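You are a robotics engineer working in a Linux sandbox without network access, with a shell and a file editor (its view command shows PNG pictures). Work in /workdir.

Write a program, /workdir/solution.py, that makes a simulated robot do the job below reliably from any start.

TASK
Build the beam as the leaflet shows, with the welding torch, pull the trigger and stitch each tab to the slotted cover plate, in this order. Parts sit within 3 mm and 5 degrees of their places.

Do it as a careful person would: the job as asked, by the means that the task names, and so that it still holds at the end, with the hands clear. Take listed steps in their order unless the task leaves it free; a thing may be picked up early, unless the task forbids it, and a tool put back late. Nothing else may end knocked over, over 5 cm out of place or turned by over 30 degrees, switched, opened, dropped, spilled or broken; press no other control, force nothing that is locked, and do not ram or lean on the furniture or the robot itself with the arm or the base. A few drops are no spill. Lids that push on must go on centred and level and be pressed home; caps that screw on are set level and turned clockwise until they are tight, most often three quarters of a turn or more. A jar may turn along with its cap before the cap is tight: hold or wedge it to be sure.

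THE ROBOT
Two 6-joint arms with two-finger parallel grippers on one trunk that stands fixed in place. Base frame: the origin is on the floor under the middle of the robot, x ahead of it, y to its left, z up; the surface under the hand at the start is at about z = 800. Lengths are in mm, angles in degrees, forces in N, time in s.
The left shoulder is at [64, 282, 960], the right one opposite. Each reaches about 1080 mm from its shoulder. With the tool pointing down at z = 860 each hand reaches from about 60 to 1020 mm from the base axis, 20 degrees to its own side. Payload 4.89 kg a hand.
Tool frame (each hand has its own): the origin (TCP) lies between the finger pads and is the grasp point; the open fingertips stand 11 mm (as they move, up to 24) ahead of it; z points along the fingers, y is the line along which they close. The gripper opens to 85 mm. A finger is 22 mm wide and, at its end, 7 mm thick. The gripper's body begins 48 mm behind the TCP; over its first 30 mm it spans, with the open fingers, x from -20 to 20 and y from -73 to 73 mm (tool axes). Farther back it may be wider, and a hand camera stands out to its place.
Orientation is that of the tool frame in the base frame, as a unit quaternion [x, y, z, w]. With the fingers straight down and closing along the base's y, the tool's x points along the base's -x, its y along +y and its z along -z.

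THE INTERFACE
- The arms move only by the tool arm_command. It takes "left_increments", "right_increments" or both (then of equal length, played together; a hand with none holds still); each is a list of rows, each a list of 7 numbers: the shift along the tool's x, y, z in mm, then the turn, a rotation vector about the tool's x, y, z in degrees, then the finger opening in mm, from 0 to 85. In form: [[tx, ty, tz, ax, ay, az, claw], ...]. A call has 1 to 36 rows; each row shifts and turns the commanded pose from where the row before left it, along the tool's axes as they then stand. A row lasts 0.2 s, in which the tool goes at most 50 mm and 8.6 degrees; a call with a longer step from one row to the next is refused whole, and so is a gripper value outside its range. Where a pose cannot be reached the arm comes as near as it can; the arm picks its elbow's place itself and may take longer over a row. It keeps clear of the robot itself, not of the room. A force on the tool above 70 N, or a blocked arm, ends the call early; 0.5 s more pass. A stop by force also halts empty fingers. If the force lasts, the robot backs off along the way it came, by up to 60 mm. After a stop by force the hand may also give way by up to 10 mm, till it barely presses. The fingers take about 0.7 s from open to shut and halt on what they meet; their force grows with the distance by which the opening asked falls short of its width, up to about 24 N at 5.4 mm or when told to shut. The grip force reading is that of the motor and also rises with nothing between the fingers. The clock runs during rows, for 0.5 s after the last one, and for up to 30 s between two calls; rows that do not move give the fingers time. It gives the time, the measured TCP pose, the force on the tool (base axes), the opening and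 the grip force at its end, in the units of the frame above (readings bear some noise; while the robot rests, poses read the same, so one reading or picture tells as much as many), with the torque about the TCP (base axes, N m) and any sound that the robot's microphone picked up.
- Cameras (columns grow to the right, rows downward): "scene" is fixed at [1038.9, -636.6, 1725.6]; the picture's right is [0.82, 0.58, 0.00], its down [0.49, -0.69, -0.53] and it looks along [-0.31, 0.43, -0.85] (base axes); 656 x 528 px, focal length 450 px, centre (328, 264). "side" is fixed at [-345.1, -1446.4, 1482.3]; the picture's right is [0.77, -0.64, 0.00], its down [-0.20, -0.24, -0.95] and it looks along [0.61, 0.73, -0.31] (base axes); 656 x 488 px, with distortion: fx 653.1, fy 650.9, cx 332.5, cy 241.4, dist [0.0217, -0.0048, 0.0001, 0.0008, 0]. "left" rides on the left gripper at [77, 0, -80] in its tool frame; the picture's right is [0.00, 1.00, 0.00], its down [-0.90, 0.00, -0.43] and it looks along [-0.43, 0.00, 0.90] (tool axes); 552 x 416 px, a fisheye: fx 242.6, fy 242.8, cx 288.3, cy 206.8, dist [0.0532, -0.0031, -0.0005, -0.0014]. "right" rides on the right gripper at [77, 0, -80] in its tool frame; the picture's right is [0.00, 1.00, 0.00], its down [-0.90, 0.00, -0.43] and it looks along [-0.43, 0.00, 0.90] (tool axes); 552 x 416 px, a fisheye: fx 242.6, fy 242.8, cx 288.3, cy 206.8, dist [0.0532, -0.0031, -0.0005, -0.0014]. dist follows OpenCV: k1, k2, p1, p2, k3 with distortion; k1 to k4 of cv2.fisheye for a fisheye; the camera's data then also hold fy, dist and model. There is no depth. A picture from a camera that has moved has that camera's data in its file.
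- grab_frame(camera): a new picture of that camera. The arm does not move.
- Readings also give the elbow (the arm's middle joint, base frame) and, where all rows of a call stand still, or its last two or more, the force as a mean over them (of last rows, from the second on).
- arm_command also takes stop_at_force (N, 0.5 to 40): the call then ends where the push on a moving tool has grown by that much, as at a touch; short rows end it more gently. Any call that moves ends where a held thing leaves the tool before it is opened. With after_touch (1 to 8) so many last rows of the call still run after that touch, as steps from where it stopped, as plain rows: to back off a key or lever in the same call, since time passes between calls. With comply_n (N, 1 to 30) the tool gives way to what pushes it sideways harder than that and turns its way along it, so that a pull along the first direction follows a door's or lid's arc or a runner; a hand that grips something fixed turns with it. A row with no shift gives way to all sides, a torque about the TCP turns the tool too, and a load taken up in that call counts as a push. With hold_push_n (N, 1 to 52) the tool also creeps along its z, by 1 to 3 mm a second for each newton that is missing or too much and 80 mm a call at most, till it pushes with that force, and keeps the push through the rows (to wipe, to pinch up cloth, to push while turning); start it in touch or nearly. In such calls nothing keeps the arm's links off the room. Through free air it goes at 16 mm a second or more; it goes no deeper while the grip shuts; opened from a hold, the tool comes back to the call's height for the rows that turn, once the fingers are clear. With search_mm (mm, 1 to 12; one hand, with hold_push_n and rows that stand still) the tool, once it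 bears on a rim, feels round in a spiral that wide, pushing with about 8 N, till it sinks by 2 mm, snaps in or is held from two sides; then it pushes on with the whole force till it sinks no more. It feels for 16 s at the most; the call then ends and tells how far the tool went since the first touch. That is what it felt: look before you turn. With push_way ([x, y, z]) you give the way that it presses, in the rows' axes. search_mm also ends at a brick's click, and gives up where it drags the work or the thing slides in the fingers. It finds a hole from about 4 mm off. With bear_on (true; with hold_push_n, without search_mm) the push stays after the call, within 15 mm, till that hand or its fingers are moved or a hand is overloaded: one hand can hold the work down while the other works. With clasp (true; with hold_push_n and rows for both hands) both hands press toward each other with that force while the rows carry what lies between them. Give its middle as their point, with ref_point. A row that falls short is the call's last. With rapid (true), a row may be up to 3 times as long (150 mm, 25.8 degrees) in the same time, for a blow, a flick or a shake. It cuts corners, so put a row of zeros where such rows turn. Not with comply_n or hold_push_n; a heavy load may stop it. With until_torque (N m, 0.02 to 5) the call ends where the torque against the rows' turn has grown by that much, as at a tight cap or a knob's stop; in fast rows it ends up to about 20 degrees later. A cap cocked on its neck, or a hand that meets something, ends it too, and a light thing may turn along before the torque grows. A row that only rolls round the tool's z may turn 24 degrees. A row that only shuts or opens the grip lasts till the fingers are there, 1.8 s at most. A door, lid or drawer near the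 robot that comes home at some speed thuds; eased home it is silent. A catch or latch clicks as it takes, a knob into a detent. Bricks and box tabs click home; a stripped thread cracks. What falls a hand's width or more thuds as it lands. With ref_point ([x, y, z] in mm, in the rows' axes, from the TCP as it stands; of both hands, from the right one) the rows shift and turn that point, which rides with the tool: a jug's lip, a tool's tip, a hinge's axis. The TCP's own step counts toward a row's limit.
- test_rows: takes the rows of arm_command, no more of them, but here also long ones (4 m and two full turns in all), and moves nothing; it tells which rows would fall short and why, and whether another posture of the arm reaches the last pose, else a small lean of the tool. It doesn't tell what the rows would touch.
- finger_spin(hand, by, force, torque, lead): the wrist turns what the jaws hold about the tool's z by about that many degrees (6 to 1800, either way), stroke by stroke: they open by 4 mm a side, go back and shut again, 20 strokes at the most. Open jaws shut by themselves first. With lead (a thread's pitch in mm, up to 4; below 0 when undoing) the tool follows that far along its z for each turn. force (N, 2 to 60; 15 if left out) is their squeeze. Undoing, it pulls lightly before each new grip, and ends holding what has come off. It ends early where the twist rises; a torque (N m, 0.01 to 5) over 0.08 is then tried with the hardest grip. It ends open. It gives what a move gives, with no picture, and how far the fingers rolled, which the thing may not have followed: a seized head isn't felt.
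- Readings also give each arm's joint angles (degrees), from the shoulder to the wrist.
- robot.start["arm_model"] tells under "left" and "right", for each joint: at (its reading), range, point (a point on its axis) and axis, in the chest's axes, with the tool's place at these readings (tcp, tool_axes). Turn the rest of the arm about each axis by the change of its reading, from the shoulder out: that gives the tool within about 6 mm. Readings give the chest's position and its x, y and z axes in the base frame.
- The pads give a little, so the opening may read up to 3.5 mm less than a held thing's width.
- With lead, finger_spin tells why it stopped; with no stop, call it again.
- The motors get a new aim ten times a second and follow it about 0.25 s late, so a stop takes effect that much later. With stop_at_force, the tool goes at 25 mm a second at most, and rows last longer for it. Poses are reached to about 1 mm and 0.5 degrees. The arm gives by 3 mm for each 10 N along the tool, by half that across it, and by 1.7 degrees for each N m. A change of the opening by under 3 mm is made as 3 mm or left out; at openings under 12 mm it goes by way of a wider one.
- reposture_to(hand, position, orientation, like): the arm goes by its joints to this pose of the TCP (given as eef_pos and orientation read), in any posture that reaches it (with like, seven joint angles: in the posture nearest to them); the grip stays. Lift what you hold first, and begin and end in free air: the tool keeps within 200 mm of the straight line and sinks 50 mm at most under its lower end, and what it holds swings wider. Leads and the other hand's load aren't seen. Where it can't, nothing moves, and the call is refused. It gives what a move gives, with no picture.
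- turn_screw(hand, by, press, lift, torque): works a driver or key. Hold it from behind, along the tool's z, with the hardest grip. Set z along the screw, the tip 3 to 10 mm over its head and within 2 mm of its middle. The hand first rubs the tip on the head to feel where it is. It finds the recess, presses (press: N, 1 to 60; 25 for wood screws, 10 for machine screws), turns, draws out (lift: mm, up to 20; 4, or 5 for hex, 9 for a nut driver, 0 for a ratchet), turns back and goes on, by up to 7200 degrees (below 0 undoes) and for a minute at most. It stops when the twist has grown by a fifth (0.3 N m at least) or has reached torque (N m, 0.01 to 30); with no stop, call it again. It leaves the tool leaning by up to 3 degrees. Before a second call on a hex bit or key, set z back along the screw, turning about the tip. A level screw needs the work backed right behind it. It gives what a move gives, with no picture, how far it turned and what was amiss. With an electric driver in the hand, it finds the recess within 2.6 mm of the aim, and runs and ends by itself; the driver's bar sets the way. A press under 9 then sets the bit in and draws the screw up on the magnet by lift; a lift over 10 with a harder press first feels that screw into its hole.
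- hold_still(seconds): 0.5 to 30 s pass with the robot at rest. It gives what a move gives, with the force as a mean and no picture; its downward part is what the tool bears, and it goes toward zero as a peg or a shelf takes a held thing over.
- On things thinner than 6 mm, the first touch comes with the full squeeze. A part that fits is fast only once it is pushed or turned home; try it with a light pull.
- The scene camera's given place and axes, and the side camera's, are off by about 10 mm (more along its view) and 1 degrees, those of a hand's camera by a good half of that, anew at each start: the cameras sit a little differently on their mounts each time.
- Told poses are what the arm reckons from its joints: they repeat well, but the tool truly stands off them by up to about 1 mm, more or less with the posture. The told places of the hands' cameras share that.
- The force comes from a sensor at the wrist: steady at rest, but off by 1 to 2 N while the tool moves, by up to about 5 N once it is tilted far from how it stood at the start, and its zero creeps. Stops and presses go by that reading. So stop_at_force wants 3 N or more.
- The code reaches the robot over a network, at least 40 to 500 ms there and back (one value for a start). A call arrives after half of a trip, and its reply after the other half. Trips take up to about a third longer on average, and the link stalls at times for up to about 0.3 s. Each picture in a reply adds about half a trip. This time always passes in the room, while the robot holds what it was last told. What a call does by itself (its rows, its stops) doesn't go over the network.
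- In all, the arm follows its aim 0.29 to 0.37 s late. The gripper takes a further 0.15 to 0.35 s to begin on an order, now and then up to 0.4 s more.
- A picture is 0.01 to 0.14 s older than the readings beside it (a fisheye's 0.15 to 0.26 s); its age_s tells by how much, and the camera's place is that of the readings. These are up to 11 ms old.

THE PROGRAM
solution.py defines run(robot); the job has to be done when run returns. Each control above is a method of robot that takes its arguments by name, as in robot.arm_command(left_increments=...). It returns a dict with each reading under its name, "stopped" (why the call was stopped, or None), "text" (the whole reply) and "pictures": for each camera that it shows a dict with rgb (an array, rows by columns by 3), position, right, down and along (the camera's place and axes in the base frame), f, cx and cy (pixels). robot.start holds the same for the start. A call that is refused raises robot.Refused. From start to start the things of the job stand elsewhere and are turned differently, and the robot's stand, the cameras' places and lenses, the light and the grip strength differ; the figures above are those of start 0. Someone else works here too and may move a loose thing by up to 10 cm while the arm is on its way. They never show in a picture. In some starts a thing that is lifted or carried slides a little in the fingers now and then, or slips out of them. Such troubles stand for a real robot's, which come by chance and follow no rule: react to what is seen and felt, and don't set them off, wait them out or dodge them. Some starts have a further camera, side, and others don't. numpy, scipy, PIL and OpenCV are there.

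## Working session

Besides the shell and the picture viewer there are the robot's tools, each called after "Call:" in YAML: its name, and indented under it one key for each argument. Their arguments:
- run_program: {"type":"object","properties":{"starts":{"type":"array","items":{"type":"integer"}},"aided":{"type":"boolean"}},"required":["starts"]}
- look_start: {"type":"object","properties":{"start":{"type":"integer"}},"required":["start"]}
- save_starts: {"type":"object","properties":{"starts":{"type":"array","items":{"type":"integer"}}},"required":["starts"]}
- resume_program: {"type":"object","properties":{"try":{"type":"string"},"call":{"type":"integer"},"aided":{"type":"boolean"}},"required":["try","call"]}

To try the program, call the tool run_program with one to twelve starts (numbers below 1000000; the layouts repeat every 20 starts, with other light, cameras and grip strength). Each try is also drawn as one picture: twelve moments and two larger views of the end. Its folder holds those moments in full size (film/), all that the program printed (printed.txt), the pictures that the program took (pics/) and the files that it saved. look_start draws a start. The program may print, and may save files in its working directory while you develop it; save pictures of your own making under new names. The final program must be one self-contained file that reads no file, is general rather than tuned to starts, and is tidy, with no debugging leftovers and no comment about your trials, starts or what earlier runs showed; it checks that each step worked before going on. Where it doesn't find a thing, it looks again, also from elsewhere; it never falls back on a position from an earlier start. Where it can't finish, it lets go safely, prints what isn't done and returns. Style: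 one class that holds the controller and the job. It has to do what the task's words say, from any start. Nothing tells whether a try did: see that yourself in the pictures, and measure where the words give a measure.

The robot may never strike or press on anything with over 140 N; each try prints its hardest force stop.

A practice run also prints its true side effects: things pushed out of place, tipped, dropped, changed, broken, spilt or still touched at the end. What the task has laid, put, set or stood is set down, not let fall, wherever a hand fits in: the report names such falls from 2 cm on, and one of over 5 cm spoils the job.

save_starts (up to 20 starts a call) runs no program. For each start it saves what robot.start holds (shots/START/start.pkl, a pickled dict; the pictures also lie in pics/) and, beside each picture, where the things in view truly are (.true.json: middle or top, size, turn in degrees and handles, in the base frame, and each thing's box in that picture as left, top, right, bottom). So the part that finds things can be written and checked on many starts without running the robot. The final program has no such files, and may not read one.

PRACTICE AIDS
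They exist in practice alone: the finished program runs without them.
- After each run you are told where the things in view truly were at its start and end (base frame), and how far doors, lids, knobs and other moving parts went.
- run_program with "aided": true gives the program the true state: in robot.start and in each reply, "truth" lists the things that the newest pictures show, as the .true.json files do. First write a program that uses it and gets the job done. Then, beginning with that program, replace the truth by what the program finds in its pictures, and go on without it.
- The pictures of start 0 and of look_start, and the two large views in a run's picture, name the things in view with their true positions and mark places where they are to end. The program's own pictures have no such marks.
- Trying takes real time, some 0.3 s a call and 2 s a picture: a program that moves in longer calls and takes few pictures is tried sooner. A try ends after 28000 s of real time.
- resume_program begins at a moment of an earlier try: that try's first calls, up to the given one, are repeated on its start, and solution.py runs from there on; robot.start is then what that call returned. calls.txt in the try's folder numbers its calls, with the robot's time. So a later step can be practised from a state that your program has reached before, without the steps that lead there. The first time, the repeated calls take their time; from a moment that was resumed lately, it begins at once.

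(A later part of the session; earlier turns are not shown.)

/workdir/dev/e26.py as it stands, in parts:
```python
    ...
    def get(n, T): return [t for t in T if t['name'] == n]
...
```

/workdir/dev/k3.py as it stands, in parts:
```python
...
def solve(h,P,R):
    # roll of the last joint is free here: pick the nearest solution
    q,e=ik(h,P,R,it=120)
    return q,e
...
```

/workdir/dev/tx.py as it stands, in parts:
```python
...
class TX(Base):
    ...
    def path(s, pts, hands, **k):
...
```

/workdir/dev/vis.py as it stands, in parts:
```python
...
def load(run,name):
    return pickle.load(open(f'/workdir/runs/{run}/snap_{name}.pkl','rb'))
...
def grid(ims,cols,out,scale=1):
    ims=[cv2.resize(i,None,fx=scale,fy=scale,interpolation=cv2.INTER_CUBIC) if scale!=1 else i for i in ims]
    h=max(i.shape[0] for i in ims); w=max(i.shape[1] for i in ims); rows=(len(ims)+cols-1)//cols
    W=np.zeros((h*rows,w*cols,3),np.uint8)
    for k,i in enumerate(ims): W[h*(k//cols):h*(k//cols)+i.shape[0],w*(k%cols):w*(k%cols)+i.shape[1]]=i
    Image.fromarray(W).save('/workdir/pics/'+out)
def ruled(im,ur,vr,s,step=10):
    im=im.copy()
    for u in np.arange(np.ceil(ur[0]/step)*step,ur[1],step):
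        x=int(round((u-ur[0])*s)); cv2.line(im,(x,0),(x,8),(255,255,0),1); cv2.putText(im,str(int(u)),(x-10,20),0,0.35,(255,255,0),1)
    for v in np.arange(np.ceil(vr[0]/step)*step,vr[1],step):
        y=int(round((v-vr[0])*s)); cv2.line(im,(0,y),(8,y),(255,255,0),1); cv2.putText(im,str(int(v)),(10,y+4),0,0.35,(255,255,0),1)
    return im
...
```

View /workdir/pics/a.png

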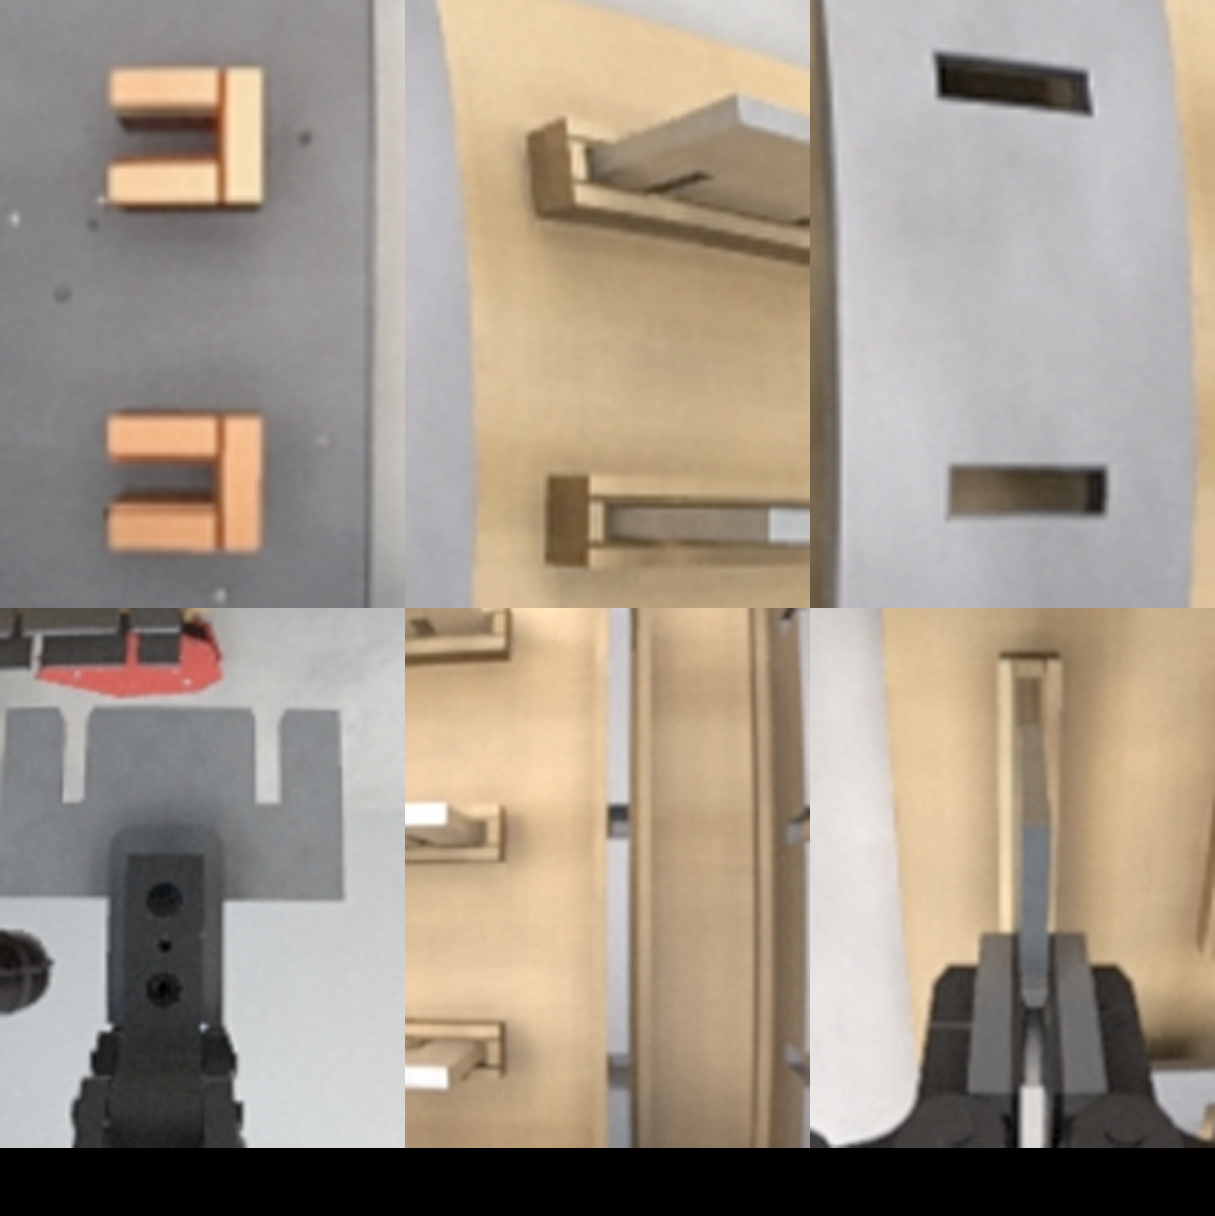

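```bash
mkdir -p /workdir/src; cd /workdir/src; cat > p0_head.py <<'EOF'
"""Builds the tab-and-slot beam in its jig, then stitches each tab to the cover plate with the welding torch.

Everything is measured with the hand cameras by fitting edge models of the things to their pictures.
Poses are 4 x 4 matrices; lengths are in mm, angles in degrees.
"""
from types import SimpleNamespace

import cv2
import numpy as np
from scipy.optimize import least_squares
from scipy.spatial.transform import Rotation


def vec(*values):
    return np.array(values, float)


def unit(v):
    return v / (np.linalg.norm(v, axis=-1, keepdims=True) + 1e-12)


def pose(x=0., y=0., z=0., rx=0., ry=0., rz=0.):
    """A shift and a rotation vector as a pose."""
    T = np.eye(4)
    T[:3, :3] = Rotation.from_rotvec([rx, ry, rz], degrees=True).as_matrix()
    T[:3, 3] = x, y, z
    return T


def parts_of(T):
    """The six numbers that give this pose."""
    return np.r_[T[:3, 3], Rotation.from_matrix(T[:3, :3]).as_rotvec(degrees=True)]


def inv(T):
    return np.linalg.inv(T)


def apply(T, points):
    return np.asarray(points, float) @ T[:3, :3].T + T[:3, 3]


def placed(T, position):
    """The orientation of T at another position."""
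    T = T.copy()
    T[:3, 3] = position
    return T


def heading(T):
    return np.degrees(np.arctan2(T[1, 0], T[0, 0]))


def solid(boxes, step=5.):
    """A model made of boxes (x0, x1, y0, y1, z0, z1), with points along the outer edges of their union."""
    boxes = np.sort(np.array(boxes, float).reshape(-1, 3, 2), axis=2)
    points, ways, outward = [], [], []
    for box in boxes:
        for k in range(3):
            i, j = (k + 1) % 3, (k + 2) % 3
            count = max(1, round(np.ptp(box[k]) / step))
            for side_i in (0, 1):
                for side_j in (0, 1):
                    p, out = np.zeros((count, 3)), np.zeros((count, 3))
                    p[:, k] = box[k, 0] + (np.arange(count) + .5) / count * np.ptp(box[k])
                    p[:, i], p[:, j] = box[i, side_i], box[j, side_j]
                    out[:, i], out[:, j] = 2 * side_i - 1, 2 * side_j - 1
                    beside = [p + .05 * out * (1 - 2 * np.eye(3)[flip]) for flip in (i, j, k)]
                    covered = np.array([((q[:, None] > boxes[..., 0]) & (q[:, None] < boxes[..., 1])).all(2).any(1)
                                        for q in beside]).any(0)
                    points += list(p[~covered])
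                    outward += list(out[~covered])
                    ways += [np.eye(3)[k]] * int((~covered).sum())
    return SimpleNamespace(boxes=boxes, points=np.array(points), ways=np.array(ways), outward=np.array(outward))


def comb(length, gaps, width):
    """The stretches of a length that remain between gaps of this width."""
    cuts = [-length / 2] + [g + s * width / 2 for g in gaps for s in (-1, 1)] + [length / 2]
    return list(zip(cuts[::2], cuts[1::2]))


# Each thing's x runs along its length, and its origin is in the middle of its underside.
TABLE_Z = 800.
STATIONS = (-75., -25., 25., 75.)
RAIL = solid([(-100, 100, -2, 2, 0, 20)] + [(a, b, -2, 2, 20, 40) for a, b in comb(200, STATIONS, 4.8)], 4)
RIB = solid([(-35, 35, -2, 2, 20, 40), (-10, 10, -2, 2, 40, 45)]
            + [(a, b, -2, 2, 0, 20) for a, b in comb(70, (-20, 20), 4.8)], 3)
COVER = solid([(-100, 100, s * 10.85, s * 25, 0, 5) for s in (-1, 1)]
              + [(a, b, -10.85, 10.85, 0, 5) for a, b in comb(200, STATIONS, 5.7)], 4)
JIG = solid([(-120, 120, -60, 60, 0, 12)]
            + [(e * 88, e * 100.7, y + s * 2.5, y + s * 8, 12, 26) for e in (-1, 1) for y in (-20, 20) for s in (-1, 1)]
            + [(e * 100.7, e * 105.7, y - 8, y + 8, 12, 26) for e in (-1, 1) for y in (-20, 20)], 5)
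BOARD = solid([(-115, 115, -130, 130, 0, 9)], 6)

DOWN = np.diag([-1., 1., -1., 1.])
CAMERA_AT = vec(77, 0, -80)
CAMERA_ALONG = vec(-.43, 0, .903)
HANDS = ('left', 'right')


class Trouble(Exception):
    """A step did not work."""


class BeamJob:
EOF
cat > p2_see.py <<'EOF'

    # ------------------------------------------------------------------ seeing

    def view_of(self, picture, hand=None):
        """A picture with its camera's told pose and, for a hand camera, the outline of the gripper before it."""
        told = np.eye(4)
        told[:3] = np.array([picture[key] for key in ('right', 'down', 'along', 'position')], float).T
        left, _, right = np.linalg.svd(told[:3, :3])
        told[:3, :3] = left @ right
        rgb = np.asarray(picture['rgb'], np.float32)
        view = SimpleNamespace(hand=hand, told=told, rgb=rgb / max(np.percentile(rgb, 85), 30.),
                               focal=vec(picture['f'], picture.get('fy', picture['f'])),
                               centre=vec(picture['cx'], picture['cy']), dist=picture.get('dist'),
                               fisheye=picture.get('model') == 'fisheye', tool=None, screens=[])
        if hand:
            view.tool = self.measured(hand)
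            view.screens = [(self.gripper_boxes(self.width(hand)), view.tool)]
        return view

    @staticmethod
    def gripper_boxes(opening):
        half, tip = opening / 2, 25 - 13 * (opening / 85) ** 2
        boxes = [(-24, 24, -48, 48, -120, -45)]
        for s in (-1, 1):
            boxes += [(-13, 13, s * (half - .5), s * (half + 11), tip - 42, tip + 2),
                      (-15, 15, s * (half + 2), s * (half + 20), tip - 45, tip - 12),
                      (-21, 21, s * max(half - 22, 3), s * (half + 42), -75, tip - 38)]
        return np.sort(np.array(boxes, float).reshape(-1, 3, 2), axis=2)

    def camera(self, view):
        return view.told @ self.mount[view.hand] if view.hand else view.told

    def project(self, view, points, camera=None):
        """Pixels of base-frame points."""
        camera = self.camera(view) if camera is None else camera
        p = (points - camera[:3, 3]) @ camera[:3, :3]
        if not view.fisheye:
            return view.centre + view.focal * p[..., :2] / np.maximum(p[..., 2:], 1e-6)
        r = np.hypot(p[..., 0], p[..., 1]) + 1e-9
        angle = np.arctan2(r, p[..., 2])
        bent = angle * (1 + angle ** 2 * np.polyval(view.dist[3::-1], np.minimum(angle, 1.4) ** 2))
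        return view.centre + view.focal * p[..., :2] * (bent / r)[..., None]

    @staticmethod
    def in_picture(view, pixels, margin=5):
        height, width = view.rgb.shape[:2]
        inside = ((pixels > margin) & (pixels < vec(width, height) - 1 - margin)).all(-1)
        if view.fisheye:
            inside &= np.linalg.norm(pixels - view.centre, axis=-1) < .5 * width - 4 - margin
        return inside

    def in_sight(self, view, points, screens=()):
        """Which points are in the picture and hidden by none of the (boxes, pose) screens."""
        clear = self.in_picture(view, self.project(view, points))
        for boxes, T in [*view.screens, *screens]:
            back = inv(T)
            eye = apply(back, self.camera(view)[:3, 3])
            rays = apply(back, points) - eye
            rays = np.where(np.abs(rays) < 1e-9, 1e-9, rays)
            hits = (boxes[None] - eye[:, None]) / rays[:, None, :, None]
            enter, leave = hits.min(3).max(2), hits.max(3).min(2)
            clear &= ~((enter < leave) & (enter < 1) & (leave > 0)).any(1)
        return clear

    def outline(self, view, things, T, screens=()):
        """Points and directions, in the frame T, of the edges that this view shows of the (model, pose) things."""
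        screens = [*screens, *[(model.boxes, T @ at) for model, at in things]]
        points, ways = [], []
        for model, at in things:
            p, way, out = model.points, model.ways, model.outward
            shown = self.in_sight(view, apply(T @ at, p + .05 * out), screens)
            points.append(apply(at, p[shown]))
            ways.append(way[shown] @ at[:3, :3].T)
        return np.concatenate(points), np.concatenate(ways)

    def across(self, view, points, ways, T):
        """Pixels of edge points, and the direction across each edge in the picture."""
        pixels = self.project(view, apply(T, points))
        along = unit(self.project(view, apply(T, points + .5 * ways)) - pixels)
        return pixels, along[:, ::-1] * (1, -1)

    @staticmethod
    def sample(image, pixels):
        pixels = pixels.astype(np.float32)
        return cv2.remap(image, pixels[..., 0], pixels[..., 1], cv2.INTER_LINEAR, borderMode=cv2.BORDER_REPLICATE)

    def nearest_edges(self, view, pixels, normals, reach):
        """How far along its normal the picture's edge lies from each pixel, and how strong it is."""
        steps = np.arange(-reach - 1.5, reach + 1.6, .5)
        lines = pixels[:, None] + steps[:, None] * normals[:, None]
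        along = (normals[:, ::-1] * (-1, 1))[:, None]
        profile = np.mean([self.sample(view.rgb, lines + k * along) for k in (-2, -1, 0, 1, 2)], axis=0)
        slope = np.linalg.norm(profile[:, 3:] - profile[:, :-3], axis=2)
        steps = steps[2:-2] - .25
        steps = np.r_[steps, steps[-1] + .5][:slope.shape[1] - 2] + .0
        before, here, after = slope[:, :-2], slope[:, 1:-1], slope[:, 2:]
        steps = -reach - .25 + .5 * np.arange(here.shape[1])
        merit = np.where((here >= before) & (here > after), np.sqrt(here) * np.exp(-(steps / reach) ** 2), 0)
        best = np.arange(len(pixels)), merit.argmax(1)
        bend = np.minimum(before[best] - 2 * here[best] + after[best], -1e-6)
        offset = steps[best[1]] + .25 * np.clip((before[best] - after[best]) / bend, -1, 1)
        return offset, np.where(merit[best] > 0, here[best], 0)

    def fit(self, views, things, T, slack, reaches=(5, 3, 2, 2), screens=(), calibrate=False):
        """Refines the pose T of rigidly joined things; slack tells how far each of its six numbers may give.

        With calibrate, the mount of the views' camera is refined too. Returns the pose and the share of the
        expected edges that the pictures confirm.
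        """
        slack = vec(*slack, *([8, 8, 8, 1, 1, 1] if calibrate else [0] * 6))
        free, change, hand = slack > 0, np.zeros(12), views[0].hand
        start, mount = T, self.mount[hand]
        share = 0.
        for reach in reaches:
            matches = []
            for view in views:
                points, ways = self.outline(view, things, T, screens)
                if len(points):
                    pixels, normals = self.across(view, points, ways, T)
                    offset, strength = self.nearest_edges(view, pixels, normals, reach)
                    matches.append((view, points, normals, (pixels * normals).sum(1) + offset,
                                    np.clip((strength - .025) / .08, 0, 1)))
            if not matches:
                return T, 0.

            def misses(x):
                change[free] = x
                moved, mounted = start @ pose(*change[:6]), mount @ pose(*change[6:])
                return np.concatenate([
                    (self.project(v, apply(moved, p), v.told @ mounted if calibrate else None) * n).sum(1) - edge
                    for v, p, n, edge, _ in matches])

            weight = np.concatenate([m[4] for m in matches])
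            x = change[free].copy()
            for _ in range(4):
                miss = misses(x)
                slopes = np.array([(misses(x + .01 * e) - miss) / .01 for e in np.eye(len(x))]).T
                trust = weight / (1 + (miss / (.3 * reach)) ** 2) ** 2
                stiffness = np.diag(2 / slack[free] ** 2)
                x = x - np.linalg.solve(slopes.T @ (trust[:, None] * slopes) + stiffness,
                                        slopes.T @ (trust * miss) + stiffness @ x)
            share = float(np.mean((np.abs(misses(x)) < 1) & (weight > .15)))
            T = start @ pose(*change[:6])
            if calibrate:
                self.mount[hand] = mount @ pose(*change[6:])
        return T, share

    def best_of(self, views, things, T, changes, blur=1., screens=()):
        """Of the poses T @ change, the one whose edges lie best on those of the pictures."""
        changes = np.array([pose(*c) for c in changes])
        score = np.zeros(len(changes))
        for view in views:
            points, ways = self.outline(view, things, T, screens)
            if not len(points):
                continue
            keep = np.linspace(0, len(points) - 1, min(len(points), 300)).astype(int)
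            points, normals = points[keep], self.across(view, points[keep], ways[keep], T)[1]
            soft = cv2.GaussianBlur(view.rgb, (0, 0), blur)
            poses = T @ changes
            pixels = self.project(view, points @ poses[:, :3, :3].transpose(0, 2, 1) + poses[:, None, :3, 3])
            step = self.sample(soft, pixels + blur * normals) - self.sample(soft, pixels - blur * normals)
            score += (np.tanh(np.linalg.norm(step, axis=2) / .2) * self.in_picture(view, pixels)).sum(1)
        return T @ changes[score.argmax()]
EOF
python - <<'EOF'
s=open('/workdir/src/p2_see.py').read()
s=s.replace("""        steps = steps[2:-2] - .25
        steps = np.r_[steps, steps[-1] + .5][:slope.shape[1] - 2] + .0
""","")
open('/workdir/src/p2_see.py','w').write(s)
EOF
cat > ../dev/off.py <<'EOF'
import sys, glob, pickle, itertools, time
sys.path.insert(0,'/workdir/dev')
from PIL import Image
from vis import grid, load
_src=''.join(open(f).read() for f in sorted(glob.glob('/workdir/src/p*.py')))
exec(_src)
np.set_printoptions(suppress=True,precision=2,linewidth=200)
class Off(BeamJob):
    def __init__(s):
        s.mount={h:np.eye(4) for h in HANDS}; s.mount[None]=np.eye(4)
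    def measured(s,h):
        T=np.eye(4); T[:3,:3]=Rotation.from_quat(s.last[h+'_orientation']).as_matrix(); T[:3,3]=s.last[h+'_eef_pos']; return T
    def width(s,h): return s.last[h+'_grip_width']
    def old(s,run,name,hand):
        d=load(run,name); s.last=d['last']; v=s.view_of(d['pic'],hand); v.raw=d['pic']['rgb']; v.truth=d['reply'].get('truth'); return v
    def draw(s,v,things,T,scale=2,screens=(),crop=None,gam=.75,im=None,col=None):
        if im is None: im=cv2.resize((255*np.clip(v.rgb*.85,0,1)**gam).astype(np.uint8),None,fx=scale,fy=scale,interpolation=cv2.INTER_CUBIC)
        p,w=s.outline(v,things,T,screens)
        if len(p):
            q,n=s.across(v,p,w,T); o,g=s.nearest_edges(v,q,n,2)
            for a,oo,gg in zip(q,o,g):
                cv2.circle(im,tuple(np.round((a+.5)*scale-.5).astype(int)),1,col or ((0,255,0) if abs(oo)<1 and gg>.037 else (255,0,0)),-1)
        if crop=='auto':
            lo=np.maximum(q.min(0)-15,0)*scale; hi=(q.max(0)+15)*scale; im=im[int(lo[1]):int(hi[1]),int(lo[0]):int(hi[0])]
        elif crop: im=im[crop[1]*scale:crop[3]*scale,crop[0]*scale:crop[2]*scale]
        return im
def gridof(*axes): return list(itertools.product(*axes))
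I4=np.eye(4)
EOF
cd ../dev; cat > t1.py <<'EOF'
from off import *
o=Off()
V=[o.old('004_start0',n,'right') for n in [f'rj{i}' for i in range(8)]+['rf0','rf1']]
T0=pose(635,-185,800,0,0,90); J=[(JIG,I4)]
t=time.time()
Ts=[]
for v in V[:8]:
    T=o.best_of([v],J,T0,gridof(range(-12,13,2),range(-12,13,2),(-8,0,8),[0],[0],(-1,0,1)),2)
    T,sh=o.fit([v],J,T,(10,10,10,1,1,2)); print(parts_of(inv(T0)@T),round(sh,2)); Ts.append(T)
print(time.time()-t)
# mount from the single-view poses
P=JIG.points[::20]
def res(x):
    M=pose(*x[:6]); T=T0@pose(x[6],x[7],0,0,0,x[8])
    return np.concatenate([(o.project(v,apply(T,P),v.told@M)-o.project(v,apply(Ti,P),v.told)).ravel() for v,Ti in zip(V,Ts)])
x=least_squares(res,np.zeros(9),loss='soft_l1').x; print(x)
o.mount['right']=pose(*x[:6]); T=T0@pose(x[6],x[7],0,0,0,x[8]); M0=o.mount['right']
for sel in (range(10),(0,1,3,4,6,7),(0,3,7),(0,4,7,8)):
  for zs in (0,5):
    o.mount['right']=M0
    T1,sh=o.fit([V[i] for i in sel],J,T,(10,10,zs,0,0,2),calibrate=True); print(parts_of(inv(T0)@T1),parts_of(o.mount['right']),round(sh,2))
T,sh=o.fit(V,J,T,(10,10,1,0,0,2),calibrate=True)
for v in V: T1,sh=o.fit([v],J,T,(3,3,0,0,0,2)); print(parts_of(inv(T0)@T1),round(sh,2))
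grid([o.draw(V[0],J,T,2,crop=(100,90,460,290)),o.draw(V[8],J,T,5,crop=(225,125,345,270))],2,'a.png')
print(time.time()-t)
EOF
python t1.py
```

```text
[-6.49  7.11  3.03  0.66  0.01 -0.47] 0.74
[-7.07  5.43  5.19  0.37 -0.27 -0.4 ] 0.9
[-8.74 -0.85  5.    0.31  0.31 -0.34] 0.91
[-4.93 -6.72  5.12  0.07  0.59 -0.31] 0.91
[-4.78 -8.06  5.92 -0.35  0.7  -0.19] 0.64
[-0.69  9.87  3.78  0.18 -0.7  -0.27] 0.91
[ 4.82  7.85  5.65  0.04 -0.61 -0.28] 0.9
[ 6.37  8.11  2.74 -0.17 -0.87 -0.23] 0.9
1.8138506412506104
[ 8.95  1.77  5.32 -0.82 -0.43 -0.06  0.31  0.47 -0.31]
[0.21 0.54 0.   0.   0.   0.07] [ 8.46  1.71  5.17 -0.83 -0.3  -0.43] 0.87
[0.23 0.53 0.27 0.   0.   0.07] [ 8.49  1.72  4.92 -0.84 -0.3  -0.43] 0.88
[ 0.2   0.51  0.    0.    0.   -0.08] [ 8.84  1.8   5.23 -0.8  -0.4  -0.3 ] 0.86
[ 0.21  0.51  0.3   0.    0.   -0.07] [ 8.83  1.95  4.95 -0.78 -0.4  -0.31] 0.86
[ 0.22  0.48  0.    0.    0.   -0.35] [ 9.1   1.57  5.24 -0.87 -0.5  -0.06] 0.85
[ 0.58  0.56  1.58  0.    0.   -0.29] [ 8.43  1.97  3.57 -0.88 -0.3  -0.06] 0.85
[0.29 0.47 0.   0.   0.   0.1 ] [ 8.66  1.7   5.19 -0.81 -0.33 -0.48] 0.85
[0.29 0.47 0.27 0.   0.   0.04] [ 8.7   1.83  4.95 -0.81 -0.34 -0.42] 0.85
[ 0.26  0.32  0.23  0.    0.   -0.  ] 0.77
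[0.28 0.57 0.23 0.   0.   0.05] 0.9
[0.04 0.86 0.23 0.   0.   0.09] 0.93
[0.16 0.6  0.23 0.   0.   0.11] 0.91
[0.23 0.38 0.23 0.   0.   0.06] 0.9
[0.17 0.52 0.23 0.   0.   0.07] 0.91
[-0.05  0.56  0.23  0.    0.    0.12] 0.91
[0.31 0.57 0.23 0.   0.   0.06] 0.91
[0.19 0.48 0.23 0.   0.   0.08] 0.89
[0.4  0.44 0.23 0.   0.   0.03] 0.85
5.666414976119995
```

View /workdir/pics/a.png

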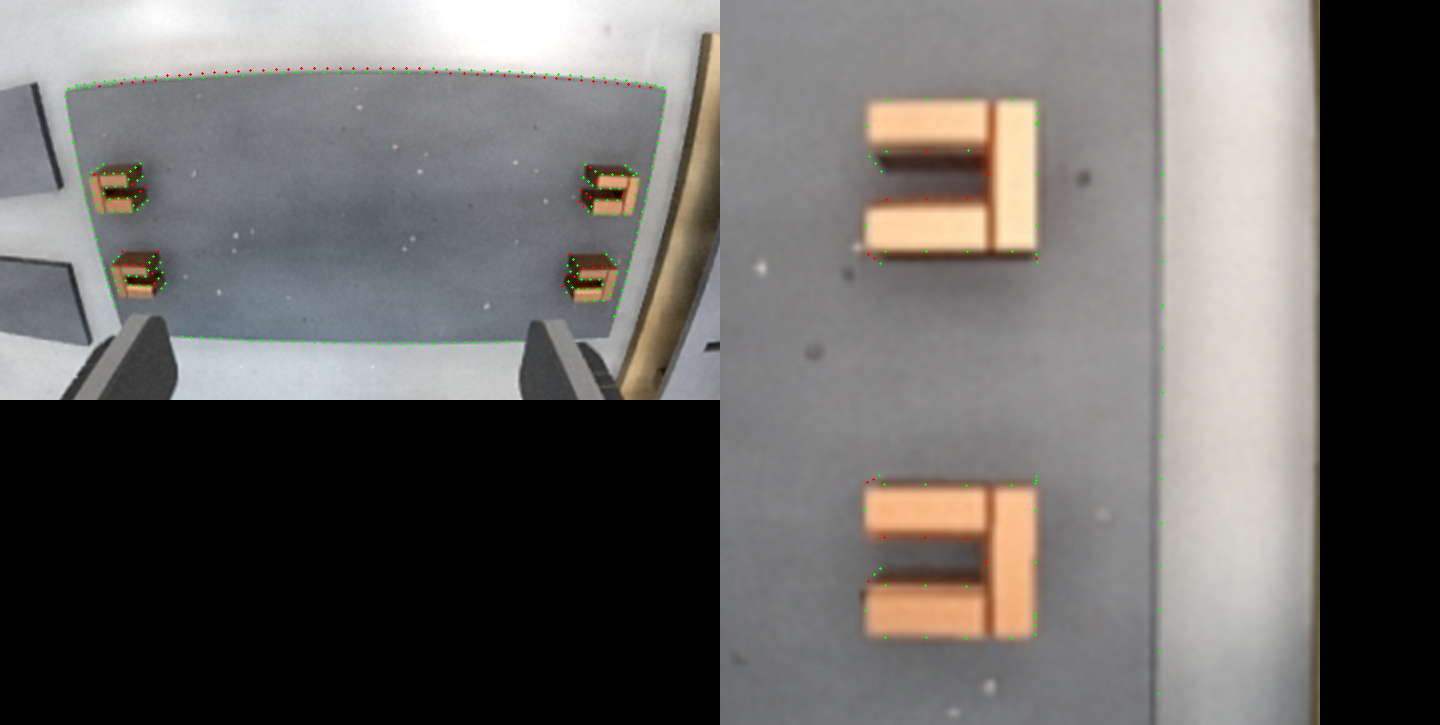

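```bash
cd /workdir/dev; cat > t2.py <<'EOF'
from off import *
o=Off()
V=[o.old('004_start0',n,'left') for n in [f'lb{i}' for i in range(6)]+['lc0','lr0']]
T0=pose(665,85,800)
PARTS=[(RAIL,pose(0,y,9)) for y in (72,112)]+[(RIB,pose(x,2,9,rz=90)) for x in (-81,-27,27,81)]+[(COVER,pose(0,-94,25))]
B=[(BOARD,I4)]+PARTS
Ts=[]
for v in V[:6]:
    T=o.best_of([v],B,T0,gridof(range(-12,13,2),range(-12,13,2),(-8,0,8),[0],[0],(-1,0,1)),2)
    T,sh=o.fit([v],B,T,(10,10,10,1,1,2)); print(parts_of(inv(T0)@T),round(sh,2)); Ts.append(T)
P=JIG.points[::20]
def res(x):
    M=pose(*x[:6]); T=T0@pose(x[6],x[7],0,0,0,x[8])
    return np.concatenate([(o.project(v,apply(T,P),v.told@M)-o.project(v,apply(Ti,P),v.told)).ravel() for v,Ti in zip(V,Ts)])
x=least_squares(res,np.zeros(9),loss='soft_l1').x; print(x)
o.mount['left']=pose(*x[:6]); T=T0@pose(x[6],x[7],0,0,0,x[8])
T,sh=o.fit(V,B,T,(10,10,1,0,0,2),calibrate=True);print(parts_of(inv(T0)@T),parts_of(o.mount['left']),round(sh,2))
for m,at in B:
    Ti,sh=o.fit(V,[(m,I4)],T@at,(2,2,2,1,1,1),reaches=(3,2,2),screens=[(mm.boxes,T@a) for mm,a in B if a is not at]); print(parts_of(inv(T@at)@Ti),round(sh,2))
pickle.dump(o.mount['left'],open('m004left.pkl','wb'))
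def orth(v,T,xr,yr,z,s=6):
    X,Y=np.meshgrid(np.arange(*xr,1/s),np.arange(*yr,1/s)); im=o.sample(v.rgb,o.project(v,apply(T,np.stack([X,Y,0*X+z],-1))))
    from vis import ruled
    return ruled((255*np.clip(im*.85,0,1)**.75).astype(np.uint8),xr,yr,s,5)
grid([o.draw(V[1],B,T,2,crop=(130,50,470,330)),o.draw(V[6],B,T,3,crop=(320,50,545,240)),orth(V[1],T,(-45,45),(-45,45),19),orth(V[7],T,(-110,-5),(45,130),19)],2,'a.png')
EOF
python t2.py
```

```text
[ 0.43  3.2   6.32  0.24 -0.09 -0.12] 0.79
[ 2.69  3.46  5.4   0.15 -0.28 -0.21] 0.79
[ 2.83  1.15  5.84 -0.12 -0.3  -0.12] 0.83
[ 2.16 -3.01  5.17 -0.37 -0.32 -0.19] 0.8
[ 1.78 -0.5   6.38 -0.44 -0.31 -0.13] 0.8
[-1.12  3.75  6.02  0.38  0.02 -0.18] 0.82
[-1.39 -2.7   5.21  0.21 -0.33  0.37 -0.67  0.49 -0.6 ]
[-0.71  0.62  0.23  0.    0.    0.01] [-2.37 -2.55  5.02  0.24 -0.09 -0.2 ] 0.81
[-0.16 -0.09 -0.48 -0.04 -0.14  0.02] 0.98
[ 0.   -0.26 -0.03 -0.46 -0.05 -0.  ] 0.84
[-0.03 -0.07 -0.34 -0.34  0.02  0.02] 0.87
[-0.08 -0.08  0.13 -0.21  0.26  0.03] 0.75
[ 0.1   0.3   0.71  0.47  0.07 -0.04] 0.64
[-0.11 -0.43  0.62 -0.85  0.01  0.07] 0.78
[-0.2  -0.31  0.34 -0.58  0.29 -0.12] 0.73
[-0.01 -0.18 -0.14 -0.27 -0.13  0.04] 0.82
```

View /workdir/pics/a.png

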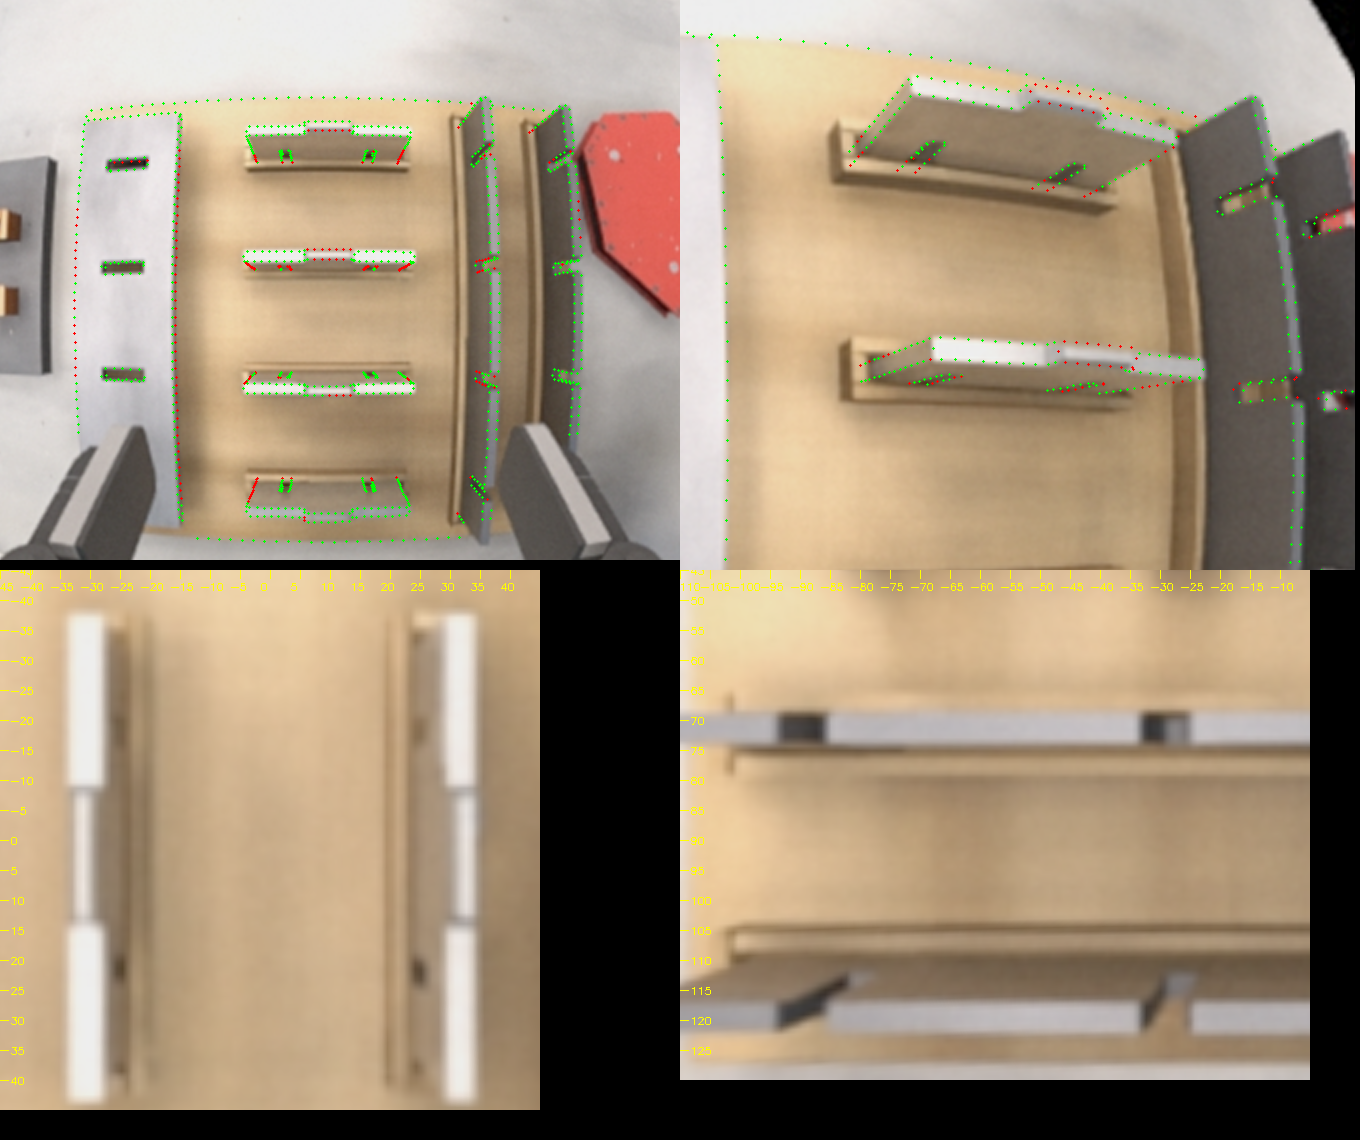

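```bash
cd /workdir/dev; cat > t3.py <<'EOF'
from off import *
from vis import ruled
o=Off()
o.mount['right']=pose(8.6,1.72,5.0,-.83,-.32,-.43); o.mount['left']=pickle.load(open('m004left.pkl','rb'))
def orth(v,T,xr,yr,z,s=5):
    X,Y=np.meshgrid(np.arange(*xr,1/s),np.arange(*yr,1/s)); im=o.sample(v.rgb,o.project(v,apply(T,np.stack([X,Y,0*X+z],-1))))
    return ruled((255*np.clip(im*.85,0,1)**.7).astype(np.uint8),xr,yr,s,10)
T=pose(832,-461,815,rz=87.7)
V=[o.old('002_start0',n,'right') for n in ('torch0','torch1')]
for v in V: print(apply(inv(T),o.camera(v)[:3,3]))
l=o.old('028_start0','l','left'); r=o.old('028_start0','r','right')
a=orth(V[0],T,(-130,160),(-35,45),0,4.5); b=orth(V[1],T,(140,340),(-25,110),-2,4.5)
W=np.zeros((a.shape[0]+b.shape[0],1460,3),np.uint8); W[:a.shape[0],:a.shape[1]]=a; W[a.shape[0]:,:b.shape[1]]=b; W[a.shape[0]:a.shape[0]+416,905:1457]=l.raw
Image.fromarray(W).save('../pics/a.png')
EOF
python t3.py
```

```text
[ 66.24  84.51 145.69]
[234.47 112.87 126.28]
```

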